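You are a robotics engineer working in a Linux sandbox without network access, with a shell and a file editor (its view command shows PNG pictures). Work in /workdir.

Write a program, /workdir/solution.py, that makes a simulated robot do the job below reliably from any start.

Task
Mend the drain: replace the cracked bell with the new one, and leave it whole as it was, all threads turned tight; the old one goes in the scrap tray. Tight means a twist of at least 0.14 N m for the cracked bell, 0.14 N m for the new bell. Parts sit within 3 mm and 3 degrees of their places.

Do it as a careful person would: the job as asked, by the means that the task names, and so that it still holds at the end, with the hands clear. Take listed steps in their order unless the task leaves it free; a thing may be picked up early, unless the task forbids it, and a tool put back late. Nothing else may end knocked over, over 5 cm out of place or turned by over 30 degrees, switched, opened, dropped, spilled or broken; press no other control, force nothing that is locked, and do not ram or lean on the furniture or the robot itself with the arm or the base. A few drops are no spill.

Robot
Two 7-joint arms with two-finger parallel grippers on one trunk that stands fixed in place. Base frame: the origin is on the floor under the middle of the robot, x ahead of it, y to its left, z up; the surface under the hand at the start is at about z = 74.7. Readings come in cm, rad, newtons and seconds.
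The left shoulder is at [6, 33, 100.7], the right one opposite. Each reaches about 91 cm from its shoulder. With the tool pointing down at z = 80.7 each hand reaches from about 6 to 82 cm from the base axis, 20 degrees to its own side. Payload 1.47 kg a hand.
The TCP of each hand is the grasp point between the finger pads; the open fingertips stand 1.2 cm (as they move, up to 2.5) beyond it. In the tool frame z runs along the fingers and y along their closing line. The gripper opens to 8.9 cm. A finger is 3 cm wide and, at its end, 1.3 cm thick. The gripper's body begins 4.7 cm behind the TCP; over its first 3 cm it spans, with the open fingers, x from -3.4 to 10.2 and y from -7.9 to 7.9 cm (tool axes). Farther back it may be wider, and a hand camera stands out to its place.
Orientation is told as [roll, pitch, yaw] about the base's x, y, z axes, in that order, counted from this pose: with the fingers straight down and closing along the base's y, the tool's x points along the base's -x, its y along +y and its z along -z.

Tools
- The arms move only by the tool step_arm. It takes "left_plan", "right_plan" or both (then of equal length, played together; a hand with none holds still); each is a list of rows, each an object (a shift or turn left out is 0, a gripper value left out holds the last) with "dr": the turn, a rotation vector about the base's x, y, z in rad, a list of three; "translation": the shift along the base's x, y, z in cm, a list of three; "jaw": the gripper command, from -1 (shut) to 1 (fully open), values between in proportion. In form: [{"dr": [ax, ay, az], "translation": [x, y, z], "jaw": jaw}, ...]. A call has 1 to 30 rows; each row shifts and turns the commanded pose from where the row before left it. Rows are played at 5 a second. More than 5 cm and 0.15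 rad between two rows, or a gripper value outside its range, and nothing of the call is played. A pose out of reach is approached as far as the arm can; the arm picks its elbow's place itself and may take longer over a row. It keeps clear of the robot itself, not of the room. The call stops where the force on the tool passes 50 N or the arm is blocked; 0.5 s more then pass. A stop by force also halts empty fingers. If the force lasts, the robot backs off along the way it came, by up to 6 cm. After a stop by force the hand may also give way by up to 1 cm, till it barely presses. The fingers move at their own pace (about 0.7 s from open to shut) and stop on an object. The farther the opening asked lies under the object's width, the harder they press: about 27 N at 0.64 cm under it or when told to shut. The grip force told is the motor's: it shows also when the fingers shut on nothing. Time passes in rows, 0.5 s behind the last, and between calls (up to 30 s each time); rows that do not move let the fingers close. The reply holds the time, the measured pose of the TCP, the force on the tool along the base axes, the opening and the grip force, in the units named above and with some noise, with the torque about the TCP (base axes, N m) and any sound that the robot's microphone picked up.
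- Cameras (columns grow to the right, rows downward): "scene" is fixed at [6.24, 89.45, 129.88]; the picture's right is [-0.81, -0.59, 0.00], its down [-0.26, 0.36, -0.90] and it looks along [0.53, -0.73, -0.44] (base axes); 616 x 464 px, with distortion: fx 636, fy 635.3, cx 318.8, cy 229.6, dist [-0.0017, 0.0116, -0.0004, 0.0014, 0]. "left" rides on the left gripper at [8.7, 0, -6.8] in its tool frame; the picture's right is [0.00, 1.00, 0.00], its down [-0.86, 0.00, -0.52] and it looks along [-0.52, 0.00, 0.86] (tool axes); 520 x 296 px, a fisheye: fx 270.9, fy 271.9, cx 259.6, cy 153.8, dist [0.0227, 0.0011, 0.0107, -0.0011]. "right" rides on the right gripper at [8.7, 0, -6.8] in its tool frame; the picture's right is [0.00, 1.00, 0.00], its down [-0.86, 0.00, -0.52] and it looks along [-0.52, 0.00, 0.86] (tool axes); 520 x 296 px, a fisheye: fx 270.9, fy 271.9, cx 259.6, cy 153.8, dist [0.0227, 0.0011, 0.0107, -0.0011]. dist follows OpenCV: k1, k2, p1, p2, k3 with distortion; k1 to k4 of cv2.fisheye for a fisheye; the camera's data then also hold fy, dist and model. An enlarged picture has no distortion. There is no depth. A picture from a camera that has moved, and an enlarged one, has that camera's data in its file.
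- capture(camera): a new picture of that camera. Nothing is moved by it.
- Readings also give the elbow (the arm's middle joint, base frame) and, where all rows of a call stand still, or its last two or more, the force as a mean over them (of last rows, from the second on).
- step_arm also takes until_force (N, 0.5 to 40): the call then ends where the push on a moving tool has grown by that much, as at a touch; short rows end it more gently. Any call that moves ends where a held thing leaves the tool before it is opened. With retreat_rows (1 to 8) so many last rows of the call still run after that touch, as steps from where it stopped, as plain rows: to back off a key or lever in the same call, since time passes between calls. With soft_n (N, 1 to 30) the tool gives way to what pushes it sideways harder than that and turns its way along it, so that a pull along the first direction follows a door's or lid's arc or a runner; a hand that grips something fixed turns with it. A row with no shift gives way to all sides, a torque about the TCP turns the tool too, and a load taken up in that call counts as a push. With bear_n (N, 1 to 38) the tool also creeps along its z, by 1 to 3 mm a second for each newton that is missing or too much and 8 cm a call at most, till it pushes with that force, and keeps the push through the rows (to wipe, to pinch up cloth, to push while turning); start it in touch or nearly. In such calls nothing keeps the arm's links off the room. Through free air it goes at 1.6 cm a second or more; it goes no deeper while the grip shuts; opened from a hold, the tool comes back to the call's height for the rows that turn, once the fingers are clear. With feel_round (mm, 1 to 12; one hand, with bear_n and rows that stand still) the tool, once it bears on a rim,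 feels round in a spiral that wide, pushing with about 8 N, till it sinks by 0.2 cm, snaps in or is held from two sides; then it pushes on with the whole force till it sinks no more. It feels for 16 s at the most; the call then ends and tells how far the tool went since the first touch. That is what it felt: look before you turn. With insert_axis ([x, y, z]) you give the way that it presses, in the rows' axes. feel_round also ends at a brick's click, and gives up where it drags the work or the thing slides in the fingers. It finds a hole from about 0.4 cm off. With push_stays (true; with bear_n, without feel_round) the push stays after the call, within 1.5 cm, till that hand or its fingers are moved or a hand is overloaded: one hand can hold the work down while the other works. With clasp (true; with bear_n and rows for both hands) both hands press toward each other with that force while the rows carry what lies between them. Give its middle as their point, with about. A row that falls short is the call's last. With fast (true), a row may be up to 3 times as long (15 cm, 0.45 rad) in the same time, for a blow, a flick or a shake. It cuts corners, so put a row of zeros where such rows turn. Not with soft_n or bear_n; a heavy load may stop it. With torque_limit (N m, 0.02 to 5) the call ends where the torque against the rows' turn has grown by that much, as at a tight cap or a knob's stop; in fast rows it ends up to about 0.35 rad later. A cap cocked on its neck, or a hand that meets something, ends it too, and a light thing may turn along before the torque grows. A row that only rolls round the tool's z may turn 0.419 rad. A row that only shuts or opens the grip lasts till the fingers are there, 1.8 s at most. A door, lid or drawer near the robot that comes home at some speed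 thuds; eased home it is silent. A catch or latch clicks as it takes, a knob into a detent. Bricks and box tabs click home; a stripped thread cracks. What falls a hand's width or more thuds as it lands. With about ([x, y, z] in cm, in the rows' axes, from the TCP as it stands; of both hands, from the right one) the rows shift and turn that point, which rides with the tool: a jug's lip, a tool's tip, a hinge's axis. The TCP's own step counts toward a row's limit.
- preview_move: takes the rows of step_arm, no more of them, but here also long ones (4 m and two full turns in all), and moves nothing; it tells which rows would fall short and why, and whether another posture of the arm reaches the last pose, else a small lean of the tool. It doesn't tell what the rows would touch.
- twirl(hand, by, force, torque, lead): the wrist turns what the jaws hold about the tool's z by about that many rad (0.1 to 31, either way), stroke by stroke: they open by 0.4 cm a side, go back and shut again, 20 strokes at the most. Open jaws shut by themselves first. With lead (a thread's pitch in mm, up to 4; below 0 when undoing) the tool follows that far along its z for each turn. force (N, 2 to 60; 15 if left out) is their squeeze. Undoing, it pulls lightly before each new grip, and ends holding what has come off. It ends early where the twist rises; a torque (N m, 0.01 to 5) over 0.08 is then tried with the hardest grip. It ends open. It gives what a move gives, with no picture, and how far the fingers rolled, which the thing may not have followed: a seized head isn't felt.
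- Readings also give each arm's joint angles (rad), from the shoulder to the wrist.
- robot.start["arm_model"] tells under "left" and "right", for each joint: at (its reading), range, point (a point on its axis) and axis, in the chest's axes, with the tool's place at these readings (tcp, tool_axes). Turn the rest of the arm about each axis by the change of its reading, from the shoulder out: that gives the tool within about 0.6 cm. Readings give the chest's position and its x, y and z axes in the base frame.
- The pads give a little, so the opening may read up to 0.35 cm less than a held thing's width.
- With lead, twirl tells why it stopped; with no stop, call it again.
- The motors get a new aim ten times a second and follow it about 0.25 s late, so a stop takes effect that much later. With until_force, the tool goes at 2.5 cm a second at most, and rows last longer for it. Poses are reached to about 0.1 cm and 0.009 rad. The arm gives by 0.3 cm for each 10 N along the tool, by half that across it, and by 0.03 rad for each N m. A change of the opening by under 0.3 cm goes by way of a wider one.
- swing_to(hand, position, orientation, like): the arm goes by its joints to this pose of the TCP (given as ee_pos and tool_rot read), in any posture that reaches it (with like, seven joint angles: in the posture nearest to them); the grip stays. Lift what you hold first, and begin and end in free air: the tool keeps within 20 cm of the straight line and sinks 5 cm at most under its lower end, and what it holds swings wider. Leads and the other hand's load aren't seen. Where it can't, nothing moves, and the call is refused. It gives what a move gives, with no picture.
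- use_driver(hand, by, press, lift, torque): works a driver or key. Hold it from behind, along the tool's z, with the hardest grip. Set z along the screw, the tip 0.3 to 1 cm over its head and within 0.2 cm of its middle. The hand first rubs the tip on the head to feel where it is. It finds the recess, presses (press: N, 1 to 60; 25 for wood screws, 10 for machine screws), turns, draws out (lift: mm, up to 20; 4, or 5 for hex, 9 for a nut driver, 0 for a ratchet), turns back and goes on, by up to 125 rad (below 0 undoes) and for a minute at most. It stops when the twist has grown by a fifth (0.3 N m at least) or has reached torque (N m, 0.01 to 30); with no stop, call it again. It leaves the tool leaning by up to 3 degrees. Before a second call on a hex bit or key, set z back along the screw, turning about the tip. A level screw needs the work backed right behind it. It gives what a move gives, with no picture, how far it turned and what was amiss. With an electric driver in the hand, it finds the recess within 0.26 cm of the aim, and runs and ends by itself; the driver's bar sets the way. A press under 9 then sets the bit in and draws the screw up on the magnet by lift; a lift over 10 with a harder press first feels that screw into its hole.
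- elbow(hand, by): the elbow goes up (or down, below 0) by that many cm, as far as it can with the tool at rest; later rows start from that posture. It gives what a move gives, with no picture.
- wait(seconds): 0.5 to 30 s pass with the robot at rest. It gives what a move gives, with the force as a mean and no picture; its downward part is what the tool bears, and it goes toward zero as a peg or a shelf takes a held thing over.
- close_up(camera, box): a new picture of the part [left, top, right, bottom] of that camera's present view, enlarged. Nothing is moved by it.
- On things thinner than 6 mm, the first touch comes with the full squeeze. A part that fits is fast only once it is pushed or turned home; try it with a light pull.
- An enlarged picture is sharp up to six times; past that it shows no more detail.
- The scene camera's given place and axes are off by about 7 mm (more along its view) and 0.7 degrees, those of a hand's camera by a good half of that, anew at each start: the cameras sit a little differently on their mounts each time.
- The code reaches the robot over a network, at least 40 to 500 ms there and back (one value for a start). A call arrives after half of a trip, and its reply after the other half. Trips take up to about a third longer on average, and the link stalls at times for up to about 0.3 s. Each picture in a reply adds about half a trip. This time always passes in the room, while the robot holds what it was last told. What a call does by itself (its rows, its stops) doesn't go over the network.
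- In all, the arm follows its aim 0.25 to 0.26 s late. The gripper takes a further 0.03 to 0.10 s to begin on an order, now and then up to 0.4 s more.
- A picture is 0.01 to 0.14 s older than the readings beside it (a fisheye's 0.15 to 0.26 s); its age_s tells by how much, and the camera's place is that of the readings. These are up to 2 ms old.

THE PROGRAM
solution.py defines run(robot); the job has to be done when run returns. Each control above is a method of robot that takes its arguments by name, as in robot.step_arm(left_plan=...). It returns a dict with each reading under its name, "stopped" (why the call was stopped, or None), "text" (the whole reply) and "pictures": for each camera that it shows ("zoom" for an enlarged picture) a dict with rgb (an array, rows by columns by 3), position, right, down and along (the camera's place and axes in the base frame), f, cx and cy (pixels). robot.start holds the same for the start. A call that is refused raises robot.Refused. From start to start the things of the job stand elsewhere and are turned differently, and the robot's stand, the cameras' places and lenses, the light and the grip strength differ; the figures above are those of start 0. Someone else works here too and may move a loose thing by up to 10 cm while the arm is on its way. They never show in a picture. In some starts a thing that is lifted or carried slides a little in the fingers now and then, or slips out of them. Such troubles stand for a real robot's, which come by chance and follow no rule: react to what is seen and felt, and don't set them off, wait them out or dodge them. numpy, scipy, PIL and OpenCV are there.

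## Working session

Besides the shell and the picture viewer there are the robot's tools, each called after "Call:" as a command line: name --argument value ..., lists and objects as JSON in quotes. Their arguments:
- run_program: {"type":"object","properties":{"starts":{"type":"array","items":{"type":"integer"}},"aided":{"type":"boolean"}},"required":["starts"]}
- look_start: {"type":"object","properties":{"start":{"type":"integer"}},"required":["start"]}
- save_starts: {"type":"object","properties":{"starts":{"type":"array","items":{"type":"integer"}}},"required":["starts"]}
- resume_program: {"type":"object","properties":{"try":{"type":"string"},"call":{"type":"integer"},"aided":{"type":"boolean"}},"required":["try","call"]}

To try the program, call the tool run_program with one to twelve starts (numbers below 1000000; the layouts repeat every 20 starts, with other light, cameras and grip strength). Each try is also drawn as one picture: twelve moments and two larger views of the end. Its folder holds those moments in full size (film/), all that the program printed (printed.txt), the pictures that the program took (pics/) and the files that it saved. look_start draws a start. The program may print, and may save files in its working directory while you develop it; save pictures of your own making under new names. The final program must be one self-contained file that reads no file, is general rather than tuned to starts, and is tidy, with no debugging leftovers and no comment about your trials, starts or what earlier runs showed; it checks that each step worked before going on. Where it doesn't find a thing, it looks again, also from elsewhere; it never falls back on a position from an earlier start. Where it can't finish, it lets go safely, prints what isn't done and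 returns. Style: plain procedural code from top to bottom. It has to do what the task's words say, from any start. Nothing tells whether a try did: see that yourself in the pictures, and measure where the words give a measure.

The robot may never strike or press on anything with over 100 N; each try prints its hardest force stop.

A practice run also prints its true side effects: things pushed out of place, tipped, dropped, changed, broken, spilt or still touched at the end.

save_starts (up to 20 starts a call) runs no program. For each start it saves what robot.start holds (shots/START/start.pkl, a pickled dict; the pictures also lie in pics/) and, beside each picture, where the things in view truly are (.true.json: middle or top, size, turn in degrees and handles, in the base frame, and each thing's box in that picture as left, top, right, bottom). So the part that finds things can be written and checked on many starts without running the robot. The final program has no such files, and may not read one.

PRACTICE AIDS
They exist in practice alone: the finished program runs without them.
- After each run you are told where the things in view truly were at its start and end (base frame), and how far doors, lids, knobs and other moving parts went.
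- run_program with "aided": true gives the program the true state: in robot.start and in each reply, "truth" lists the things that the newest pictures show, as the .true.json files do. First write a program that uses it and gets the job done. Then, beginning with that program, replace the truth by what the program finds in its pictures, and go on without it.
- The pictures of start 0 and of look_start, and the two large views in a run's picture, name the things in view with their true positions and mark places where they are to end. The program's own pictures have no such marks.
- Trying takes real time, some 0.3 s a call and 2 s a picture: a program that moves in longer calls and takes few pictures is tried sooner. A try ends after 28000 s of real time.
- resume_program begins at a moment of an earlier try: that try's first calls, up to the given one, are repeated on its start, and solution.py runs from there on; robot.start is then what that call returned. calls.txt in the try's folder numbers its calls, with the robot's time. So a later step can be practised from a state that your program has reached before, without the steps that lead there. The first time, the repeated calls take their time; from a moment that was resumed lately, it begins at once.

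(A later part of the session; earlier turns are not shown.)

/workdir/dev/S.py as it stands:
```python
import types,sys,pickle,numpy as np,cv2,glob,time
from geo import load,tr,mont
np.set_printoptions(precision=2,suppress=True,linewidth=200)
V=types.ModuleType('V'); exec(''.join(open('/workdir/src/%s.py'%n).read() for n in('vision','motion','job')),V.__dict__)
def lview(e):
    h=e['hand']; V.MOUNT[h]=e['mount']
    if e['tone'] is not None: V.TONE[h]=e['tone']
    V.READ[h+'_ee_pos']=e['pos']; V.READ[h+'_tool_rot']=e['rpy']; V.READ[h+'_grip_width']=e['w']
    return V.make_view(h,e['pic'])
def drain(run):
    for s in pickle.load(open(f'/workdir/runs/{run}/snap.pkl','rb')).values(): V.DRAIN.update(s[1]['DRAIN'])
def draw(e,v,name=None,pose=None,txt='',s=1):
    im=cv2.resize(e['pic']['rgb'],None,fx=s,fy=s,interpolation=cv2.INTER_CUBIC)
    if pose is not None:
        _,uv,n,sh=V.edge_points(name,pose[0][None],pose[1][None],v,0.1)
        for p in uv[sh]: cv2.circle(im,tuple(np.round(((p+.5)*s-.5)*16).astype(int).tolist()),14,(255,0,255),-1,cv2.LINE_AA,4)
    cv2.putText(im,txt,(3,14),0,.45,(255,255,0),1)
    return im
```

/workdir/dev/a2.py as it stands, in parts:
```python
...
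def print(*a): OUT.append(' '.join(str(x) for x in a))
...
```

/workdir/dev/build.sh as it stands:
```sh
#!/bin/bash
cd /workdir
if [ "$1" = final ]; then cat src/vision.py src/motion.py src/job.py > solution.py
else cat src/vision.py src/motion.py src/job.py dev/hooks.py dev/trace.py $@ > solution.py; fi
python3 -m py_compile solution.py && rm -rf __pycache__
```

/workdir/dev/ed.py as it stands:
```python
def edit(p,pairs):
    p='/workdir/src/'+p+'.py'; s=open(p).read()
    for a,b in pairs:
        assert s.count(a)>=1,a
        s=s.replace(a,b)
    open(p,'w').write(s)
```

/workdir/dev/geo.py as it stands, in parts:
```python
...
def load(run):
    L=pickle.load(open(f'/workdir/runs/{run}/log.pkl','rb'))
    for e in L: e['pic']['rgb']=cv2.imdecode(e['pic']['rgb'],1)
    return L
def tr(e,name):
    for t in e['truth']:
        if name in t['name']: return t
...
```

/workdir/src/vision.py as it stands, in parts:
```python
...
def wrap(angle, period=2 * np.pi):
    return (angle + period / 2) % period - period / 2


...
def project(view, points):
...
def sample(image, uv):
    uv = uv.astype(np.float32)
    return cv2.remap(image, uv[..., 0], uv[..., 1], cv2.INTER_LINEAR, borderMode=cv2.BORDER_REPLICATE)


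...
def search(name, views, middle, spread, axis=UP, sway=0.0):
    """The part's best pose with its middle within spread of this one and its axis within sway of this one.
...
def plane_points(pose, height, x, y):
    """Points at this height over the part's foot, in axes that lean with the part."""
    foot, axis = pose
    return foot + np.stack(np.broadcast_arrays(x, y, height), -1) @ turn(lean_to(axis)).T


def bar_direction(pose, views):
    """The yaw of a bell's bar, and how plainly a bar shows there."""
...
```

Call:
run_program --starts '[100,46,47,48,49,50,51,52,53,54]' --aided true

```text
start 100: the program ran to its end; ended at 393 s after 269 calls; force stops 0; side effects: none; picture: runs/027_start100/film.png
truly, at the start (base frame, cm): strainer basket middle [45.0, 15.0, 85.2], turned -90.0 degrees; slotted drain cover middle [45.0, 15.0, 87.9], turned -90.0 degrees; new bell middle [42.6, -11.1, 77.1], turned -159.0 degrees; trap scrap top [58.3, -6.6, 75.1], turned -116.0 degrees; round bean tin middle [40.0, 51.0, 75.8], turned -90.0 degrees; leaflet middle [73.0, 31.0, 88.0], turned -100.0 degrees; scrap tray middle [58.3, -6.6, 76.2], turned -116.0 degrees
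truly, at the end (base frame, cm): strainer basket middle [45.0, 14.9, 85.2], turned -90.0 degrees; slotted drain cover middle [45.0, 15.0, 87.9], turned -90.0 degrees; cracked bell middle [59.7, -7.3, 77.5], turned 0.0 degrees; trap scrap top [58.3, -6.6, 75.1], turned -116.0 degrees; brass finial middle [34.5, -33.5, 75.7], turned 90.0 degrees; brass finial middle [41.0, -33.5, 75.7], turned 90.0 degrees; brass finial middle [47.5, -33.5, 75.7], turned 90.0 degrees; brass finial middle [54.0, -33.5, 75.7], turned 90.0 degrees; scrap tray middle [58.3, -6.6, 76.2], turned -116.0 degrees; leaflet middle [73.0, 31.0, 88.0], turned -100.0 degrees; square wooden plate middle [38.5, -46.5, 76.6], turned -90.0 degrees; shelf rest middle [46.5, -46.5, 75.4], turned -90.0 degrees; square wooden plate middle [54.5, -46.5, 76.6], turned -90.0 degrees
truly, parts that move: green gift box right inner wall turns from 90 (shut) to 0 (open) degrees: 0 at the start, 0 to 0 on the way, 0 at the end; green gift box right wall top turns from 90 (shut) to 0 (open) degrees: 0 at the start, 0 to 0 on the way, 0 at the end; green gift box right back ear turns from 90 (shut) to 0 (open) degrees: 0 at the start, 0 to 0 on the way, 0 at the end; green gift box right outer wall turns from 90 (shut) to 0 (open) degrees: -0 at the start, -0 to -0 on the way, -0 at the end; green gift box right lid wing turns from 90 (shut) to 0 (open) degrees: 0 at the start, 0 to 0 on the way, 0 at the end; green gift box right front ear turns from 90 (shut) to 0 (open) degrees: -0 at the start, -0 to -0 on the way, -0 at the end; green gift box front wall turns from 90 (shut) to 0 (open) degrees: 0 at the start, 0 to 0 on the way, 0 at the end
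The new bell turned 90 degrees and holds a twist of 0.47 N m.
The drain is mended.

start 46: the program ran to its end; ended at 356 s after 261 calls; force stops 0; side effects: none; picture: runs/027_start46/film.png
truly, at the start (base frame, cm): strainer basket middle [45.0, 5.0, 85.2], turned -90.0 degrees; slotted drain cover middle [45.0, 5.0, 87.9], turned -90.0 degrees; new bell middle [37.1, -17.8, 77.1], turned -153.0 degrees; trap scrap top [55.0, -18.8, 75.1], turned -71.0 degrees; scrap tray middle [55.0, -18.8, 76.2], turned -71.0 degrees; brass finial middle [41.0, -43.5, 75.7], turned 90.0 degrees; brass finial middle [34.5, -43.5, 75.7], turned 90.0 degrees; brass finial middle [47.5, -43.5, 75.7], turned 90.0 degrees; brass finial middle [54.0, -43.5, 75.7], turned 90.0 degrees; leaflet middle [68.3, 20.4, 88.0], turned -86.0 degrees; round bean tin middle [40.0, 41.0, 75.8], turned -90.0 degrees; square wooden plate middle [38.5, -56.5, 76.6], turned -90.0 degrees
truly, at the end (base frame, cm): strainer basket middle [44.9, 5.0, 85.2], turned -90.0 degrees; slotted drain cover middle [45.0, 4.9, 87.9], turned -90.0 degrees; cracked bell middle [54.2, -19.1, 77.5], turned 0.0 degrees; trap scrap top [55.0, -18.8, 75.1], turned -71.0 degrees; brass finial middle [34.5, -43.5, 75.7], turned 90.0 degrees; brass finial middle [41.0, -43.5, 75.7], turned 90.0 degrees; brass finial middle [47.5, -43.5, 75.7], turned 90.0 degrees; leaflet middle [68.3, 20.4, 88.0], turned -86.0 degrees; scrap tray middle [55.0, -18.8, 76.2], turned -71.0 degrees; brass finial middle [54.0, -43.5, 75.7], turned 90.0 degrees; square wooden plate middle [38.5, -56.5, 76.6], turned -90.0 degrees; shelf rest middle [46.5, -56.5, 75.4], turned -90.0 degrees; square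 wooden plate middle [54.5, -56.5, 76.6], turned -90.0 degrees
truly, parts that move: green gift box right inner wall turns from 90 (shut) to 0 (open) degrees: 0 at the start, 0 to 0 on the way, 0 at the end; green gift box right wall top turns from 90 (shut) to 0 (open) degrees: 0 at the start, 0 to 0 on the way, 0 at the end; green gift box right outer wall turns from 90 (shut) to 0 (open) degrees: -0 at the start, -0 to -0 on the way, -0 at the end; green gift box right back ear turns from 90 (shut) to 0 (open) degrees: 0 at the start, 0 to 0 on the way, 0 at the end; green gift box right lid wing turns from 90 (shut) to 0 (open) degrees: 0 at the start, 0 to 0 on the way, 0 at the end; green gift box right front ear turns from 90 (shut) to 0 (open) degrees: -0 at the start, -0 to -0 on the way, -0 at the end
The new bell turned 91 degrees and holds a twist of 0.31 N m.
The drain is mended.

start 47: the program ran to its end; ended at 392 s after 257 calls; force stops 0; side effects: none; picture: runs/027_start47/film.png
truly, at the start (base frame, cm): strainer basket middle [40.0, 10.0, 85.2], turned -90.0 degrees; slotted drain cover middle [40.0, 10.0, 87.9], turned -90.0 degrees; new bell middle [36.6, -10.4, 77.1], turned 121.0 degrees; trap scrap top [54.4, -11.9, 75.1], turned -72.0 degrees; round bean tin middle [35.0, 46.0, 75.8], turned -90.0 degrees; leaflet middle [70.7, 23.2, 88.0], turned -106.0 degrees; scrap tray middle [54.4, -11.9, 76.2], turned -72.0 degrees
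truly, at the end (base frame, cm): strainer basket middle [40.0, 10.0, 85.2], turned -90.0 degrees; slotted drain cover middle [40.1, 9.9, 87.9], turned -90.0 degrees; cracked bell middle [53.5, -12.5, 77.5], turned 0.0 degrees; trap scrap top [54.4, -11.9, 75.1], turned -72.0 degrees; brass finial middle [29.5, -38.5, 75.7], turned 90.0 degrees; brass finial middle [36.0, -38.5, 75.7], turned 90.0 degrees; brass finial middle [42.5, -38.5, 75.7], turned 90.0 degrees; brass finial middle [49.0, -38.5, 75.7], turned 90.0 degrees; scrap tray middle [54.4, -11.9, 76.2], turned -72.0 degrees; leaflet middle [70.7, 23.2, 88.0], turned -106.0 degrees; square wooden plate middle [33.5, -51.5, 76.6], turned -90.0 degrees; shelf rest middle [41.5, -51.5, 75.4], turned -90.0 degrees; square wooden plate middle [49.5, -51.5, 76.6], turned -90.0 degrees
truly, parts that move: green gift box right inner wall turns from 90 (shut) to 0 (open) degrees: 0 at the start, 0 to 0 on the way, 0 at the end; green gift box right wall top turns from 90 (shut) to 0 (open) degrees: 0 at the start, 0 to 0 on the way, 0 at the end; green gift box right outer wall turns from 90 (shut) to 0 (open) degrees: -0 at the start, -0 to -0 on the way, -0 at the end; green gift box right back ear turns from 90 (shut) to 0 (open) degrees: 0 at the start, 0 to 0 on the way, 0 at the end; green gift box right lid wing turns from 90 (shut) to 0 (open) degrees: 0 at the start, 0 to 0 on the way, 0 at the end; green gift box right front ear turns from 90 (shut) to 0 (open) degrees: -0 at the start, -0 to -0 on the way, -0 at the end; green gift box back wall turns from 90 (shut) to 0 (open) degrees: -0 at the start, -0 to -0 on the way, -0 at the end; green gift box front wall turns from 90 (shut) to 0 (open) degrees: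 0 at the start, 0 to 0 on the way, 0 at the end
The new bell turned 90 degrees and holds a twist of 0.49 N m.
The drain is mended.

start 48: the program ran to its end; ended at 368 s after 254 calls; force stops 0; side effects: none; picture: runs/027_start48/film.png
truly, at the start (base frame, cm): strainer basket middle [45.0, 15.0, 85.2], turned -90.0 degrees; slotted drain cover middle [45.0, 15.0, 87.9], turned -90.0 degrees; new bell middle [35.8, -11.4, 77.1], turned -30.0 degrees; trap scrap top [54.7, -7.8, 75.1], turned -90.0 degrees; scrap tray middle [54.7, -7.8, 76.2], turned -90.0 degrees; brass finial middle [47.5, -33.5, 75.7], turned 90.0 degrees; brass finial middle [41.0, -33.5, 75.7], turned 90.0 degrees; brass finial middle [54.0, -33.5, 75.7], turned 90.0 degrees; brass finial middle [34.5, -33.5, 75.7], turned 90.0 degrees; square wooden plate middle [38.5, -46.5, 76.6], turned -90.0 degrees; round bean tin middle [40.0, 51.0, 75.8], turned -90.0 degrees; leaflet middle [72.0, 32.3, 88.0], turned -90.0 degrees; shelf rest middle [46.5, -46.5, 75.4], turned -90.0 degrees; square wooden plate middle [54.5, -46.5, 76.6], turned -90.0 degrees
truly, at the end (base frame, cm): strainer basket middle [44.9, 15.0, 85.2], turned -90.0 degrees; slotted drain cover middle [45.1, 14.9, 87.9], turned -90.0 degrees; cracked bell middle [55.2, -8.1, 77.5], turned 0.0 degrees; trap scrap top [54.7, -7.8, 75.1], turned -90.0 degrees; brass finial middle [34.5, -33.5, 75.7], turned 90.0 degrees; brass finial middle [41.0, -33.5, 75.7], turned 90.0 degrees; brass finial middle [47.5, -33.5, 75.7], turned 90.0 degrees; scrap tray middle [54.7, -7.8, 76.2], turned -90.0 degrees; brass finial middle [54.0, -33.5, 75.7], turned 90.0 degrees; leaflet middle [72.0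, 32.3, 88.0], turned -90.0 degrees; square wooden plate middle [38.5, -46.5, 76.6], turned -90.0 degrees; shelf rest middle [46.5, -46.5, 75.4], turned -90.0 degrees; square wooden plate middle [54.5, -46.5, 76.6], turned -90.0 degrees
truly, parts that move: green gift box right inner wall turns from 90 (shut) to 0 (open) degrees: 0 at the start, 0 to 0 on the way, 0 at the end; green gift box right wall top turns from 90 (shut) to 0 (open) degrees: 0 at the start, 0 to 0 on the way, 0 at the end; green gift box right back ear turns from 90 (shut) to 0 (open) degrees: 0 at the start, 0 to 0 on the way, 0 at the end; green gift box right outer wall turns from 90 (shut) to 0 (open) degrees: -0 at the start, -0 to -0 on the way, -0 at the end; green gift box right lid wing turns from 90 (shut) to 0 (open) degrees: 0 at the start, 0 to 0 on the way, 0 at the end; green gift box right front ear turns from 90 (shut) to 0 (open) degrees: -0 at the start, -0 to -0 on the way, -0 at the end
The new bell turned 91 degrees and holds a twist of 0.48 N m.
The drain is mended.

start 49: the program ran to its end; ended at 401 s after 265 calls; force stops 0; side effects: none; picture: runs/027_start49/film.png
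truly, at the start (base frame, cm): strainer basket middle [40.0, 10.0, 85.2], turned -90.0 degrees; slotted drain cover middle [40.0, 10.0, 87.9], turned -90.0 degrees; new bell middle [32.5, -14.2, 77.1], turned -155.0 degrees; trap scrap top [61.6, -10.4, 75.1], turned -109.0 degrees; scrap tray middle [61.6, -10.4, 76.2], turned -109.0 degrees; brass finial middle [36.0, -38.5, 75.7], turned 90.0 degrees; brass finial middle [42.5, -38.5, 75.7], turned 90.0 degrees; brass finial middle [29.5, -38.5, 75.7], turned 90.0 degrees; brass finial middle [49.0, -38.5, 75.7], turned 90.0 degrees
truly, at the end (base frame, cm): strainer basket middle [40.0, 10.1, 85.2], turned -90.0 degrees; slotted drain cover middle [40.0, 10.1, 87.9], turned -89.0 degrees; cracked bell middle [61.6, -10.0, 77.5], turned 0.0 degrees; trap scrap top [61.6, -10.4, 75.1], turned -109.0 degrees; brass finial middle [29.5, -38.5, 75.7], turned 90.0 degrees; brass finial middle [36.0, -38.5, 75.7], turned 90.0 degrees; brass finial middle [42.5, -38.5, 75.7], turned 90.0 degrees; brass finial middle [49.0, -38.5, 75.7], turned 90.0 degrees; square wooden plate middle [33.5, -51.5, 76.6], turned -90.0 degrees; scrap tray middle [61.6, -10.4, 76.2], turned -109.0 degrees; shelf rest middle [41.5, -51.5, 75.4], turned -90.0 degrees; leaflet middle [70.5, 31.0, 88.0], turned -107.0 degrees; square wooden plate middle [49.5, -51.5, 76.6], turned -90.0 degrees
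truly, parts that move: green gift box right inner wall turns from 90 (shut) to 0 (open) degrees: 0 at the start, 0 to 0 on the way, 0 at the end; green gift box right wall top turns from 90 (shut) to 0 (open) degrees: 0 at the start, 0 to 0 on the way, 0 at the end; green gift box right outer wall turns from 90 (shut) to 0 (open) degrees: -0 at the start, -0 to -0 on the way, -0 at the end; green gift box right back ear turns from 90 (shut) to 0 (open) degrees: 0 at the start, 0 to 0 on the way, 0 at the end; green gift box right lid wing turns from 90 (shut) to 0 (open) degrees: 0 at the start, 0 to 0 on the way, 0 at the end; green gift box right front ear turns from 90 (shut) to 0 (open) degrees: -0 at the start, -0 to -0 on the way, -0 at the end
The new bell turned 91 degrees and holds a twist of 0.48 N m.
The drain is mended.

start 50: the program ran to its end; ended at 405 s after 271 calls; force stops 0; side effects: none; picture: runs/027_start50/film.png
truly, at the start (base frame, cm): strainer basket middle [45.0, 15.0, 85.2], turned -90.0 degrees; slotted drain cover middle [45.0, 15.0, 87.9], turned -90.0 degrees; new bell middle [33.1, -6.0, 77.1], turned -135.0 degrees; trap scrap top [50.5, -8.9, 75.1], turned 3.0 degrees; leaflet middle [69.5, 36.0, 88.0], turned -97.0 degrees; round bean tin middle [40.0, 51.0, 75.8], turned -90.0 degrees; scrap tray middle [50.5, -8.9, 76.2], turned 3.0 degrees; brass finial middle [34.5, -33.5, 75.7], turned 90.0 degrees; brass finial middle [41.0, -33.5, 75.7], turned 90.0 degrees; green gift box right inner wall middle [42.0, 62.9, 74.8], turned to 0.0 degrees (shut 90.0, open 0.0); brass finial middle [47.5, -33.5, 75.7], turned 90.0 degrees; brass finial middle [54.0, -33.5, 75.7], turned 90.0 degrees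; green gift box right wall top middle [42.0, 66.3, 74.8], turned to 0.0 degrees (shut 90.0, open 0.0)
truly, at the end (base frame, cm): strainer basket middle [45.0, 15.0, 85.2], turned -90.0 degrees; slotted drain cover middle [45.0, 15.1, 87.9], turned -90.0 degrees; cracked bell middle [50.1, -9.1, 77.5], turned 0.0 degrees; trap scrap top [50.5, -8.9, 75.1], turned 3.0 degrees; brass finial middle [34.5, -33.5, 75.7], turned 90.0 degrees; brass finial middle [41.0, -33.5, 75.7], turned 90.0 degrees; scrap tray middle [50.5, -8.9, 76.2], turned 3.0 degrees; brass finial middle [47.5, -33.5, 75.7], turned 90.0 degrees; brass finial middle [54.0, -33.5, 75.7], turned 90.0 degrees; leaflet middle [69.5, 36.0, 88.0], turned -97.0 degrees; square wooden plate middle [38.5, -46.5, 76.6], turned -90.0 degrees; shelf rest middle [46.5, -46.5, 75.4], turned -90.0 degrees; square wooden plate middle [54.5, -46.5, 76.6], turned -90.0 degrees
truly, parts that move: green gift box right inner wall turns from 90 (shut) to 0 (open) degrees: 0 at the start, 0 to 0 on the way, 0 at the end; green gift box right wall top turns from 90 (shut) to 0 (open) degrees: 0 at the start, 0 to 0 on the way, 0 at the end; green gift box right outer wall turns from 90 (shut) to 0 (open) degrees: -0 at the start, -0 to -0 on the way, -0 at the end; green gift box right back ear turns from 90 (shut) to 0 (open) degrees: 0 at the start, 0 to 0 on the way, 0 at the end; green gift box right lid wing turns from 90 (shut) to 0 (open) degrees: 0 at the start, 0 to 0 on the way, 0 at the end; green gift box right front ear turns from 90 (shut) to 0 (open) degrees: -0 at the start, -0 to -0 on the way, -0 at the end; green gift box front wall turns from 90 (shut) to 0 (open) degrees: 0 at the start, 0 to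 0 on the way, 0 at the end
The new bell turned 90 degrees and holds a twist of 0.40 N m.
The drain is mended.

start 51: the program ran to its end; ended at 365 s after 254 calls; force stops 0; side effects: none; picture: runs/027_start51/film.png
truly, at the start (base frame, cm): strainer basket middle [45.0, 15.0, 85.2], turned -90.0 degrees; slotted drain cover middle [45.0, 15.0, 87.9], turned -90.0 degrees; new bell middle [35.9, -14.0, 77.1], turned 125.0 degrees; trap scrap top [61.1, -1.9, 75.1], turned -108.0 degrees; scrap tray middle [61.1, -1.9, 76.2], turned -108.0 degrees; brass finial middle [47.5, -33.5, 75.7], turned 90.0 degrees; brass finial middle [41.0, -33.5, 75.7], turned 90.0 degrees; brass finial middle [54.0, -33.5, 75.7], turned 90.0 degrees; brass finial middle [34.5, -33.5, 75.7], turned 90.0 degrees; round bean tin middle [40.0, 51.0, 75.8], turned -90.0 degrees
truly, at the end (base frame, cm): strainer basket middle [45.1, 15.0, 85.2], turned -90.0 degrees; slotted drain cover middle [45.1, 14.9, 87.9], turned -90.0 degrees; cracked bell middle [61.7, -1.6, 77.5], turned 0.0 degrees; trap scrap top [61.1, -1.9, 75.1], turned -108.0 degrees; brass finial middle [34.5, -33.5, 75.7], turned 90.0 degrees; brass finial middle [41.0, -33.5, 75.7], turned 90.0 degrees; brass finial middle [47.5, -33.5, 75.7], turned 90.0 degrees; brass finial middle [54.0, -33.5, 75.7], turned 90.0 degrees; scrap tray middle [61.1, -1.9, 76.2], turned -108.0 degrees; square wooden plate middle [38.5, -46.5, 76.6], turned -90.0 degrees; shelf rest middle [46.5, -46.5, 75.4], turned -90.0 degrees; square wooden plate middle [54.5, -46.5, 76.6], turned -90.0 degrees; leaflet middle [76.4, 37.9, 88.0], turned -97.0 degrees
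truly, parts that move: green gift box right inner wall turns from 90 (shut) to 0 (open) degrees: 0 at the start, 0 to 0 on the way, 0 at the end; green gift box right wall top turns from 90 (shut) to 0 (open) degrees: 0 at the start, 0 to 0 on the way, 0 at the end; green gift box right back ear turns from 90 (shut) to 0 (open) degrees: 0 at the start, 0 to 0 on the way, 0 at the end; green gift box right lid wing turns from 90 (shut) to 0 (open) degrees: 0 at the start, 0 to 0 on the way, 0 at the end; green gift box right outer wall turns from 90 (shut) to 0 (open) degrees: -0 at the start, -0 to -0 on the way, -0 at the end; green gift box right front ear turns from 90 (shut) to 0 (open) degrees: -0 at the start, -0 to -0 on the way, -0 at the end; green gift box front wall turns from 90 (shut) to 0 (open) degrees: 0 at the start, 0 to 0 on the way, 0 at the end; green gift box lid turns from 90 (shut) to 0 (open) degrees: -0 at the start, -0 to -0 on the way, -0 at the end
The new bell turned 90 degrees and holds a twist of 0.32 N m.
The drain is mended.

start 52: the program ran to its end; ended at 417 s after 260 calls; force stops 0; side effects: none; picture: runs/027_start52/film.png
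truly, at the start (base frame, cm): strainer basket middle [45.0, 10.0, 85.2], turned -90.0 degrees; slotted drain cover middle [45.0, 10.0, 87.9], turned -90.0 degrees; new bell middle [41.1, -14.9, 77.1], turned -67.0 degrees; trap scrap top [61.7, -9.0, 75.1], turned -115.0 degrees; scrap tray middle [61.7, -9.0, 76.2], turned -115.0 degrees; brass finial middle [41.0, -38.5, 75.7], turned 90.0 degrees; round bean tin middle [40.0, 46.0, 75.8], turned -90.0 degrees; brass finial middle [47.5, -38.5, 75.7], turned 90.0 degrees; brass finial middle [34.5, -38.5, 75.7], turned 90.0 degrees; brass finial middle [54.0, -38.5, 75.7], turned 90.0 degrees; leaflet middle [75.7, 24.0, 88.0], turned -94.0 degrees
truly, at the end (base frame, cm): strainer basket middle [45.1, 10.1, 85.2], turned -90.0 degrees; slotted drain cover middle [45.1, 10.0, 87.9], turned -90.0 degrees; cracked bell middle [62.0, -9.0, 77.5], turned 0.0 degrees; trap scrap top [61.7, -9.0, 75.1], turned -115.0 degrees; brass finial middle [34.5, -38.5, 75.7], turned 90.0 degrees; brass finial middle [41.0, -38.5, 75.7], turned 90.0 degrees; brass finial middle [47.5, -38.5, 75.7], turned 90.0 degrees; brass finial middle [54.0, -38.5, 75.7], turned 90.0 degrees; scrap tray middle [61.7, -9.0, 76.2], turned -115.0 degrees; leaflet middle [75.7, 24.0, 88.0], turned -94.0 degrees; square wooden plate middle [38.5, -51.5, 76.6], turned -90.0 degrees; shelf rest middle [46.5, -51.5, 75.4], turned -90.0 degrees; square wooden plate middle [54.5, -51.5, 76.6], turned -90.0 degrees
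truly, parts that move: green gift box right inner wall turns from 90 (shut) to 0 (open) degrees: 0 at the start, 0 to 0 on the way, 0 at the end; green gift box right wall top turns from 90 (shut) to 0 (open) degrees: 0 at the start, 0 to 0 on the way, 0 at the end; green gift box right back ear turns from 90 (shut) to 0 (open) degrees: 0 at the start, 0 to 0 on the way, 0 at the end; green gift box right lid wing turns from 90 (shut) to 0 (open) degrees: 0 at the start, 0 to 0 on the way, 0 at the end; green gift box right outer wall turns from 90 (shut) to 0 (open) degrees: -0 at the start, -0 to -0 on the way, -0 at the end; green gift box right front ear turns from 90 (shut) to 0 (open) degrees: -0 at the start, -0 to -0 on the way, -0 at the end; green gift box front wall turns from 90 (shut) to 0 (open) degrees: 0 at the start, 0 to 0 on the way, 0 at the end
The new bell turned 90 degrees and holds a twist of 0.69 N m.
The drain is mended.

start 53: the program ran to its end; ended at 473 s after 291 calls; force stops 0; side effects: none; picture: runs/027_start53/film.png
truly, at the start (base frame, cm): strainer basket middle [40.0, 10.0, 85.2], turned -90.0 degrees; slotted drain cover middle [40.0, 10.0, 87.9], turned -90.0 degrees; new bell middle [28.8, -10.6, 77.1], turned -133.0 degrees; trap scrap top [52.5, -10.5, 75.1], turned -94.0 degrees; leaflet middle [64.5, 32.1, 88.0], turned -81.0 degrees; round bean tin middle [35.0, 46.0, 75.8], turned -90.0 degrees; scrap tray middle [52.5, -10.5, 76.2], turned -94.0 degrees
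truly, at the end (base frame, cm): strainer basket middle [40.1, 10.0, 85.2], turned -90.0 degrees; slotted drain cover middle [40.0, 10.0, 87.9], turned -90.0 degrees; cracked bell middle [51.9, -11.0, 77.5], turned 0.0 degrees; trap scrap top [52.5, -10.5, 75.1], turned -94.0 degrees; brass finial middle [29.5, -38.5, 75.7], turned 90.0 degrees; brass finial middle [36.0, -38.5, 75.7], turned 90.0 degrees; brass finial middle [42.5, -38.5, 75.7], turned 90.0 degrees; brass finial middle [49.0, -38.5, 75.7], turned 90.0 degrees; scrap tray middle [52.5, -10.5, 76.2], turned -94.0 degrees; leaflet middle [64.5, 32.1, 88.0], turned -81.0 degrees; square wooden plate middle [33.5, -51.5, 76.6], turned -90.0 degrees; shelf rest middle [41.5, -51.5, 75.4], turned -90.0 degrees; square wooden plate middle [49.5, -51.5, 76.6], turned -90.0 degrees
truly, parts that move: green gift box right inner wall turns from 90 (shut) to 0 (open) degrees: 0 at the start, 0 to 0 on the way, 0 at the end; green gift box right wall top turns from 90 (shut) to 0 (open) degrees: 0 at the start, 0 to 0 on the way, 0 at the end; green gift box right back ear turns from 90 (shut) to 0 (open) degrees: 0 at the start, 0 to 0 on the way, 0 at the end; green gift box right outer wall turns from 90 (shut) to 0 (open) degrees: -0 at the start, -0 to -0 on the way, -0 at the end; green gift box right lid wing turns from 90 (shut) to 0 (open) degrees: 0 at the start, 0 to 0 on the way, 0 at the end; green gift box right front ear turns from 90 (shut) to 0 (open) degrees: -0 at the start, -0 to -0 on the way, -0 at the end; green gift box back wall turns from 90 (shut) to 0 (open) degrees: -0 at the start, -0 to -0 on the way, -0 at the end; green gift box lid turns from 90 (shut) to 0 (open) degrees: -0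 at the start, -0 to -0 on the way, -0 at the end
The new bell turned 90 degrees and holds a twist of 0.52 N m.
The drain is mended.

start 54: the program ran to its end; ended at 409 s after 258 calls; force stops 0; side effects: none; picture: runs/027_start54/film.png
truly, at the start (base frame, cm): strainer basket middle [50.0, 10.0, 85.2], turned -90.0 degrees; slotted drain cover middle [50.0, 10.0, 87.9], turned -90.0 degrees; new bell middle [41.5, -7.9, 77.1], turned 141.0 degrees; trap scrap top [59.4, -13.6, 75.1], turned 9.0 degrees; scrap tray middle [59.4, -13.6, 76.2], turned 9.0 degrees; brass finial middle [39.5, -38.5, 75.7], turned 90.0 degrees
truly, at the end (base frame, cm): strainer basket middle [50.0, 10.0, 85.2], turned -90.0 degrees; slotted drain cover middle [50.0, 9.9, 87.9], turned -90.0 degrees; cracked bell middle [58.7, -14.1, 77.5], turned 0.0 degrees; trap scrap top [59.4, -13.6, 75.1], turned 9.0 degrees; brass finial middle [39.5, -38.5, 75.7], turned 90.0 degrees; brass finial middle [46.0, -38.5, 75.7], turned 90.0 degrees; brass finial middle [52.5, -38.5, 75.7], turned 90.0 degrees; scrap tray middle [59.4, -13.6, 76.2], turned 9.0 degrees; brass finial middle [59.0, -38.5, 75.7], turned 90.0 degrees; square wooden plate middle [43.5, -51.5, 76.6], turned -90.0 degrees; leaflet middle [79.7, 28.5, 88.0], turned -98.0 degrees; shelf rest middle [51.5, -51.5, 75.4], turned -90.0 degrees; square wooden plate middle [59.5, -51.5, 76.6], turned -90.0 degrees
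truly, parts that move: green gift box right inner wall turns from 90 (shut) to 0 (open) degrees: 0 at the start, 0 to 0 on the way, 0 at the end; green gift box right wall top turns from 90 (shut) to 0 (open) degrees: 0 at the start, 0 to 0 on the way, 0 at the end; green gift box right back ear turns from 90 (shut) to 0 (open) degrees: 0 at the start, 0 to 0 on the way, 0 at the end; green gift box right lid wing turns from 90 (shut) to 0 (open) degrees: 0 at the start, 0 to 0 on the way, 0 at the end; green gift box right outer wall turns from 90 (shut) to 0 (open) degrees: -0 at the start, -0 to -0 on the way, -0 at the end; green gift box right front ear turns from 90 (shut) to 0 (open) degrees: -0 at the start, -0 to -0 on the way, -0 at the end; green gift box front wall turns from 90 (shut) to 0 (open) degrees: 0 at the start, 0 to 0 on the way, 0 at the end; green gift box lid turns from 90 (shut) to 0 (open) degrees: -0 at the start, -0 to -0 on the way, -0 at the end
The new bell turned 91 degrees and holds a twist of 0.54 N m.
The drain is mended.
```

```bash
cd /workdir; python3 dev/sum.py 027 | cut -c1-330; cat > dev/marg.py <<'EOF'
import sys,re,glob,numpy as np,collections
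A=collections.defaultdict(list)
for pre in sys.argv[1:]:
  for d in sorted(glob.glob('/workdir/runs/'+pre+'*')):
    stack=[];step=''
    for l in open(d+'/out.txt').read().split('\n'):
        if l.startswith('> '):
            stack.append(l.split()[1])
            if len(stack)==1: step=l[2:].strip()
        elif l.startswith('< '): stack and stack.pop()
        m=re.match(r' search (.*) (\d) v spread (\[.*?\]) sway (\S+) -> .* score (\S+) err \[(.*?)\]',l)
        if m and m[2]=='1':
            e=np.abs(np.array(m[6].split(),float))
            if e.max()<1.5: A[(step,stack[-1] if stack else '',m[1],m[3])].append((float(m[5]),np.hypot(e[0],e[1]),e[2],d.split('start')[1]))
for k,v in A.items():
    a=np.array([x[:3] for x in v]); print(*k,'n',len(v),'score min %.2f(%s) med %.2f'%(a[:,0].min(),v[a[:,0].argmin()][3],np.median(a[:,0])),'xy max %.2f z max %.2f'%(a[:,1].max(),a[:,2].max()))
EOF
python3 dev/marg.py 027 018
```

```text
027_start100  degrees and holds a twist of 0.47 N m.
The drain is mended. |cover h |baske h |scrap h |fit_n h |baske grip_handle=X {t0 e0.2 T [-11.7 26.6 -11.5] t0} h |cover h
      cover [ 0.   0.  87.9] y-90 t0 basket [ 0.  -0.1 85.2] y-90 t0 new [ 0.   0.  81.4] y-90 t0 old-tray [ 1.4 -0.7  1.3]
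027_start46  degrees and holds a twist of 0.31 N m.
The drain is mended. |cover h |baske h |scrap h |fit_n h |baske h |cover h
      cover [ 0.  -0.1 87.9] y-90 t0 basket [-0.1  0.  85.2] y-90 t0 new [ 0.   0.  81.4] y-90 t0 old-tray [-0.8 -0.3  1.3]
027_start47  degrees and holds a twist of 0.49 N m.
The drain is mended. |cover h |baske h |scrap h |fit_n h |baske h |cover h
      cover [ 0.1 -0.1 87.9] y-90 t0 basket [ 0.   0.  85.2] y-90 t0 new [ 0.   0.  81.4] y-90 t0 old-tray [-0.9 -0.6  1.3]
027_start48  degrees and holds a twist of 0.48 N m.
The drain is mended. |cover h |baske h |scrap h |fit_n h |baske h |cover h
      cover [ 0.1 -0.1 87.9] y-90 t0 basket [-0.1  0.  85.2] y-90 t0 new [ 0.   0.  81.4] y-87 t0 old-tray [ 0.5 -0.3  1.3]
027_start49  degrees and holds a twist of 0.48 N m.
The drain is mended. |cover h |baske h |scrap h |fit_n h |baske h |cover h
      cover [ 0.   0.1 87.9] y-89 t0 basket [ 0.   0.1 85.2] y-90 t0 new [ 0.   0.  81.4] y-89 t0 old-tray [0.  0.4 1.3]
027_start50  degrees and holds a twist of 0.40 N m.
The drain is mended. |cover h |baske h |scrap h |fit_n h |baske grip_handle=X {t0 e0.1 T [-12.2 27.9 -11.5] t0} h |cover h
      cover [ 0.   0.1 87.9] y-90 t0 basket [ 0.   0.  85.2] y-90 t0 new [ 0.   0.  81.4] y-87 t0 old-tray [-0.4 -0.2  1.3]
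027_start51  degrees and holds a twist of 0.32 N m.
The drain is mended. |cover h |baske h |scrap h |fit_n h |baske h |cover h
      cover [ 0.1 -0.1 87.9] y-90 t0 basket [ 0.1  0.  85.2] y-90 t0 new [ 0.   0.  81.4] y93 t0 old-tray [0.6 0.3 1.3]
027_start52  degrees and holds a twist of 0.69 N m.
The drain is mended. |cover h |baske h |scrap h |fit_n h |baske h |cover h
      cover [ 0.1  0.  87.9] y-90 t0 basket [ 0.1  0.1 85.2] y-90 t0 new [ 0.   0.  81.4] y-89 t0 old-tray [0.3 0.  1.3]
027_start53  degrees and holds a twist of 0.52 N m.
The drain is mended. |cover h |baske h |scrap h |fit_n h |baske h h |cover h
      cover [ 0.   0.  87.9] y-90 t0 basket [ 0.1  0.  85.2] y-90 t0 new [ 0.   0.  81.4] y-88 t0 old-tray [-0.6 -0.5  1.3]
027_start54  degrees and holds a twist of 0.54 N m.
The drain is mended. |cover h |baske h |scrap h |fit_n h |baske h |cover h
      cover [ 0.  -0.1 87.9] y-90 t0 basket [ 0.   0.  85.2] y-90 t0 new [ 0.   0.  81.4] y-89 t0 old-tray [-0.7 -0.5  1.3]
set_aside cover find cover [1.0, 1.0, 0.6] n 16 score min 0.65(32) med 0.76 xy max 0.14 z max 0.12
set_aside cover grip_handle cover [1.0, 1.0, 1.0] n 32 score min 0.67(33) med 0.75 xy max 0.37 z max 0.88
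set_aside cover carry cover [0.9, 0.9, 0.9] n 16 score min 0.54(20) med 0.66 xy max 0.18 z max 0.10
set_aside cover lower cover [0.9, 0.9, 0.9] n 32 score min 0.72(21) med 0.77 xy max 0.21 z max 0.12
set_aside cover find cover [22.0, 26.0, 0.5] n 16 score min 0.80(32) med 0.88 xy max 0.19 z max 0.23
set_aside basket find basket [1.0, 1.0, 0.6] n 16 score min 0.62(32) med 0.70 xy max 0.18 z max 0.28
set_aside basket grip_handle basket [1.0, 1.0, 1.0] n 36 score min 0.56(21) med 0.68 xy max 0.21 z max 0.15
set_aside basket carry basket [0.9, 0.9, 0.9] n 16 score min 0.63(32) med 0.69 xy max 0.13 z max 0.15
set_aside basket lower basket [0.9, 0.9, 0.9] n 32 score min 0.65(32) med 0.70 xy max 0.17 z max 0.13
set_aside basket find basket [22.0, 26.0, 0.5] n 16 score min 0.72(47) med 0.80 xy max 0.17 z max 0.20
scrap_old_bell find cracked bell [1.0, 1.0, 0.6] n 16 score min 0.76(52) med 0.82 xy max 0.28 z max 0.26
scrap_old_bell grip_handle cracked bell [1.0, 1.0, 1.0] n 32 score min 0.50(21) med 0.66 xy max 0.17 z max 0.20
scrap_old_bell carry cracked bell [0.9, 0.9, 0.9] n 16 score min 0.53(34) med 0.62 xy max 0.19 z max 0.16
scrap_old_bell lower cracked bell [0.9, 0.9, 0.9] n 32 score min 0.55(20) med 0.64 xy max 0.21 z max 0.20
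scrap_old_bell find cracked bell [22.0, 26.0, 0.5] n 16 score min 0.71(33) med 0.78 xy max 0.25 z max 0.38
fit_new_bell find new bell [22.0, 26.0, 0.5] n 16 score min 0.78(32) med 0.83 xy max 0.20 z max 0.35
fit_new_bell grip_handle new bell [1.0, 1.0, 1.0] n 32 score min 0.64(48) med 0.79 xy max 0.18 z max 0.18
fit_new_bell carry new bell [0.9, 0.9, 0.9] n 16 score min 0.61(33) med 0.69 xy max 0.18 z max 0.14
fit_new_bell lower new bell [0.9, 0.9, 0.9] n 32 score min 0.59(53) med 0.71 xy max 0.23 z max 0.17
fit_new_bell fit_new_bell new bell [1.0, 1.0, 1.0] n 16 score min 0.76(33) med 0.81 xy max 0.16 z max 0.14
put_back basket find basket [22.0, 26.0, 0.5] n 16 score min 0.71(32) med 0.80 xy max 0.17 z max 0.20
put_back basket grip_handle basket [1.0, 1.0, 1.0] n 35 score min 0.65(53) med 0.71 xy max 0.15 z max 0.12
put_back basket carry basket [0.9, 0.9, 0.9] n 17 score min 0.65(47) med 0.70 xy max 0.13 z max 0.14
put_back basket lower basket [0.9, 0.9, 0.9] n 34 score min 0.65(32) med 0.71 xy max 0.16 z max 0.13
put_back basket put_back basket [0.6, 0.6, 0.6] n 17 score min 0.62(47) med 0.71 xy max 0.15 z max 0.15
put_back cover find cover [22.0, 26.0, 0.5] n 16 score min 0.86(32) med 0.88 xy max 0.23 z max 0.24
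put_back cover grip_handle cover [1.0, 1.0, 1.0] n 32 score min 0.76(21) med 0.84 xy max 0.16 z max 0.08
put_back cover carry cover [0.9, 0.9, 0.9] n 16 score min 0.66(34) med 0.73 xy max 0.15 z max 0.09
put_back cover lower cover [0.9, 0.9, 0.9] n 32 score min 0.57(20) med 0.68 xy max 0.18 z max 0.11
put_back cover put_back cover [0.6, 0.6, 0.6] n 16 score min 0.71(33) med 0.77 xy max 0.46 z max 0.62
put_back basket find basket [1.0, 1.0, 0.6] n 1 score min 0.74(53) med 0.74 xy max 0.12 z max 0.06
```

```bash
cd /workdir; for s in 48 51; do echo == $s; grep -n "" runs/027_start$s/out.txt | awk '/> scrap_old_bell/{p=1} /< fit_new_bell/{p=0} p' | grep -E "bar|twist|hold|bear_n|torque_limit|> tighten|< grip_handle|tyaw" | grep -v "spread \[22" | sed -E 's/search (.*) 1 v.*(tyaw.*)/\1 \2/' | cut -c1-210; done
```

```text
== 48
188: cracked bell tyaw -90.0
189: bar 91.5 89
192: bar 91.5 89
194: bar 91.5 89
198: cracked bell tyaw -90.0
199: bar 93.0 88
202: cracked bell tyaw -90.0
207:< grip_handle ok
209:  #128 r 17 {'torque_limit': 0.7} t 189.1 [45.01, 15.04, 85.26] [-0.005, 0.0, 0.176] F [2.2, -0.6, -0.9] Tz -0.01 w 1.2 
215: cracked bell tyaw 10.0
216: hold True [ 0.12 -0.03  5.98] [ 0. -0. -1.] 179.6
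225: cracked bell tyaw 0.0
226: hold True [ 0.1  -0.04  5.96] [ 0.01 -0.   -1.  ] 179.6
229: cracked bell tyaw 0.0
230: hold True [ 0.1  -0.03  5.98] [ 0.01  0.   -1.  ] 179.6
244: cracked bell tyaw 0.0
245: bar 0.0 81
255: new bell tyaw -30.0
256: bar 150.0 106
257: bar 171.0 8
259: bar 150.0 106
260: bar 150.0 106
262: bar 150.0 106
266: new bell tyaw -30.0
267: bar 150.0 121
270: new bell tyaw -30.0
275:< grip_handle ok
279: new bell tyaw -30.0
280: hold True [-0.04 -0.02  5.96] [ 0.01 -0.   -1.  ] 180.0
286: new bell tyaw 3.0
287: hold True [ 0.   -0.05  6.15] [ 0.01 -0.   -1.  ] 180.0
290: new bell tyaw 3.0
291: hold True [ 0.01 -0.03  6.18] [ 0.01  0.   -1.  ] 180.0
295:> tighten 
296: twist -0.005 {'left': np.float64(1.1999852000237239e-05), 'right': np.float64(0.048985999062593454)}
297:  #179 r 30 {'bear_n': 4, 'torque_limit': 0.3, 'about': [-0.09926366673857245, -0.033963452313667375, -6.17993684222283]} t 266.5 [45.03, 15.0, 85.15] [-0.012, 0.002, -1.531] F [-1.0, 1.5, 0.8] Tz 0.14 w 1.
299: twist 0.475 {'left': np.float64(1.1999852000237239e-05), 'right': np.float64(-1.5309880004555079)}
306: new bell tyaw -87.0
== 51
188: cracked bell tyaw -90.0
189: bar 90.0 73
192: bar 90.0 73
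194: bar 90.0 73
198: cracked bell tyaw -90.0
199: bar 93.0 88
202: cracked bell tyaw -90.0
207:< grip_handle ok
209:  #128 r 17 {'torque_limit': 0.7} t 186.5 [44.98, 14.98, 85.2] [0.0, 0.009, 0.171] F [-3.9, -1.3, 0.4] Tz -0.01 w 1.2 
215: cracked bell tyaw 10.0
216: hold True [-0.07 -0.11  5.96] [ 0.01 -0.   -1.  ] 180.2
225: cracked bell tyaw 0.0
226: hold True [-0.13 -0.08  5.98] [ 0.01 -0.   -1.  ] 180.2
229: cracked bell tyaw 0.0
230: hold True [-0.09 -0.08  5.94] [ 0.01  0.   -1.  ] 180.2
244: cracked bell tyaw 0.0
245: bar 0.0 85
255: new bell tyaw 125.0
256: bar 126.0 61
258: bar 126.0 61
259: bar 126.0 61
261: bar 126.0 61
265: new bell tyaw 125.0
266: bar 126.0 84
269: new bell tyaw 125.0
274:< grip_handle ok
278: new bell tyaw 126.0
279: hold True [-0.   -0.04  5.98] [ 0.01 -0.   -1.  ] 180.3
285: new bell tyaw -177.0
286: hold True [ 0.08 -0.09  5.98] [ 0.01 -0.   -1.  ] 180.3
289: new bell tyaw -177.0
290: hold True [ 0.1  -0.06  6.01] [ 0.01 -0.   -1.  ] 180.3
294:> tighten 
295: twist 0.010 {'left': np.float64(4.119968255444917e-17), 'right': np.float64(0.05402999983686825)}
296:  #179 r 30 {'bear_n': 4, 'torque_limit': 0.3, 'about': [-0.17074177217966735, -0.09232358623876813, -6.005290716905606]} t 264.3 [45.03, 14.92, 84.93] [-0.011, 0.005, -1.525] F [-0.9, -0.7, 0.3] Tz 0.07 w 
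298: twist 0.330 {'left': np.float64(4.119968255444917e-17), 'right': np.float64(-1.5249725002262877)}
305: new bell tyaw 93.0
```

```bash
cd /workdir/dev; cat > b1.py <<'EOF'
from S import *
import collections
def bar2(pose,views,half=1.9,dy=0.1):
    y0=V.bar_direction(pose,views)[0]
    yaws=(y0+np.radians(np.arange(-6,6.1,.25)))[:,None,None]
    x,y=np.linspace(-half,half,20)[:,None],np.arange(-1.1,1.11,dy)
    points=V.plane_points(pose,4.6,x*np.cos(yaws)-y*np.sin(yaws),x*np.sin(yaws)+y*np.cos(yaws)); s=0
    for view in views:
        light=V.sample(view['lab'][...,0],V.project(view,points).reshape(len(yaws),-1,2)).reshape(points.shape[:3])
        s=s+(np.diff(light.mean(1))**2).sum(1)
    return yaws[s.argmax(),0,0]
A=collections.defaultdict(list)
for run in sorted(glob.glob('/workdir/runs/027*')+glob.glob('/workdir/runs/018*')):
    run=run.split('/')[-1]; L=load(run); seen=collections.Counter()
    for e in L:
        for name in('cracked bell','new bell'):
            k=e['tag'].strip()
            if k in('find '+name,'grip_handle '+name):
                seen[k]+=1; t=tr(e,name)
                if seen[k]>1 or t is None: continue
                v=lview(e); pose,_=V.search(name,[v],np.array(t['centre'])-.7*V.UP,[.3]*3)
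                A[k].append([np.degrees(V.wrap(y-np.radians(t['yaw']),np.pi)) for y in(V.bar_direction(pose,[v])[0],bar2(pose,[v]),bar2(pose,[v],2.3),bar2(pose,[v],2.3,.05))])
for k,a in A.items(): a=np.array(a); print(k,len(a),'mean',a.mean(0),'std',a.std(0),'max',np.abs(a).max(0))
EOF
python3 b1.py
```

```text
find cracked bell 16 mean [ 0.56  0.22  0.08 -0.05] std [0.73 0.44 0.39 0.3 ] max [1.5  0.75 0.75 0.5 ]
grip_handle cracked bell 16 mean [ 1.5  -0.08 -0.2  -0.22] std [0.92 0.35 0.32 0.26] max [3.   0.75 0.75 0.75]
find new bell 16 mean [ 0.22 -0.09  0.03 -0.06] std [2.29 1.   1.11 0.95] max [8.5  2.5  3.25 2.5 ]
grip_handle new bell 16 mean [0.31 0.2  0.17 0.17] std [0.61 0.43 0.54 0.5 ] max [1.   0.75 1.   1.  ]
```

```bash
cd /workdir/dev; cat > e.py <<'EOF'
from ed import edit
edit('vision',[
("""    yaws = np.radians(np.arange(0, 180, 1.5))[:, None, None]
    x, y = np.linspace(-1.9, 1.9, 20)[:, None], np.linspace(-1.1, 1.1, 23)
    points = plane_points(pose, 4.6, x * np.cos(yaws) - y * np.sin(yaws), x * np.sin(yaws) + y * np.cos(yaws))
    score = 0
""","""    yaws = np.radians(np.arange(0, 180, 0.5))
    cos, sin = np.cos(yaws)[:, None, None], np.sin(yaws)[:, None, None]
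    x, y = np.linspace(-1.9, 1.9, 20)[:, None], np.linspace(-1.1, 1.1, 23)
    points = plane_points(pose, 4.6, x * cos - y * sin, x * sin + y * cos)
    plain, sharp = 0, 0
"""),
("""        score = score + np.abs(np.diff(light.mean(1))).sum(1) - np.abs(np.diff(light, axis=1)).sum(1).mean(1)
    return yaws[score.argmax(), 0, 0], (score.max() - np.median(score)) / len(views)
""","""        across = np.diff(light.mean(1))
        plain = plain + np.abs(across).sum(1) - np.abs(np.diff(light, axis=1)).sum(1).mean(1)
        sharp = sharp + (across ** 2).sum(1)
    near = np.abs(wrap(yaws - yaws[plain.argmax()], np.pi)) < 0.16
    return yaws[(sharp * near).argmax()], (plain.max() - np.median(plain)) / len(views)
"""),
])
EOF
python3 e.py; python3 b1.py; cd ..; grep -n "" runs/027_start53/out.txt | awk '/> put_back basket/{p=1} /< put_back/{p=0} p' | grep -E "search|yaw|<|TOUCH|hold" | cut -c1-170 | sed -n 8,26p
```

```text
find cracked bell 16 mean [ 0.13  0.22  0.08 -0.05] std [0.41 0.44 0.39 0.3 ] max [1.   0.75 0.75 0.5 ]
grip_handle cracked bell 16 mean [-0.03 -0.08 -0.2  -0.22] std [0.37 0.35 0.32 0.26] max [0.5  0.75 0.75 0.75]
find new bell 16 mean [-0.09 -0.09  0.03 -0.06] std [1.03 1.   1.11 0.95] max [2.5  2.5  3.25 2.5 ]
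grip_handle new bell 16 mean [0.19 0.2  0.17 0.17] std [0.39 0.43 0.54 0.5 ] max [1.   0.75 1.   1.  ]
333:  #203 l 7 {'until_force': 3} t 341.0 [30.13, 31.03, 77.55] [0.0, 0.007, 0.0] F [-0.9, -0.5, 1.8] Tz 0.0 w 3.78 ['TOUCH']
336:< grip_handle ok
342: search basket 1 v spread [0.9, 0.9, 0.9] sway 0.15 -> [30.18 31.06 89.39] tilt 0.2 score 0.67 err [-0.02 -0.04 -0.01] ttilt 0 tyaw -90.0
343: yaw 0.4
344: hold True [-0.25 -0.05  3.09] [ 0.01 -0.   -1.  ] 0.4
346:< carry True
350: search basket 1 v spread [0.9, 0.9, 0.9] sway 0.15 -> [39.97 10.14 88.02] tilt 0.2 score 0.71 err [-0.04 -0.06  0.02] ttilt 0 tyaw -90.0
351: yaw -0.1
352: hold True [-0.22 -0.06  3.07] [ 0.01  0.   -1.  ] 0.3
355: search basket 1 v spread [0.9, 0.9, 0.9] sway 0.15 -> [39.89  9.78 85.16] tilt 0.5 score 0.72 err [ 0.   -0.02 -0.04] ttilt 1 tyaw -90.0
356: yaw -0.0
357: hold True [-0.21 -0.06  3.1 ] [ 0.01 -0.   -1.  ] 0.4
360:  #220 l 10 {'until_force': 3} t 367.4 [40.0, 10.13, 86.94] [-0.004, 0.007, 0.0] F [-0.7, -0.2, -1.5] Tz -0.01 w 1.6 ['TOUCH']
361:< lower -0.11
363:  #222 l 6 {'until_force': 3} t 370.3 [40.0, 10.09, 86.72] [-0.002, 0.007, -0.002] F [-0.1, 0.5, -0.8] Tz -0.01 w 3.74 ['TOUCH']
366: search basket 1 v spread [0.6, 0.6, 0.6] sway 0.00 -> [40.23 10.06 83.88] tilt 0.0 score 0.72 err [ 0.03 -0.04 -0.02] ttilt 0 tyaw -90.0
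367: yaw 0.3
373: search basket 1 v spread [22.0, 26.0, 0.5] sway 0.00 -> [44.11 10.17 75.25] tilt 0.0 score 0.28 err [ 3.91  0.07 -8.65] ttilt 0 tyaw -90.0
374: search basket 1 v spread [1.0, 1.0, 0.6] sway 0.00 -> [40.31 10.05 83.84] tilt 0.0 score 0.74 err [ 0.11 -0.05 -0.06] ttilt 0 tyaw -90.0
```

```bash
cd /workdir; dev/build.sh
```

```text
(no output)
```

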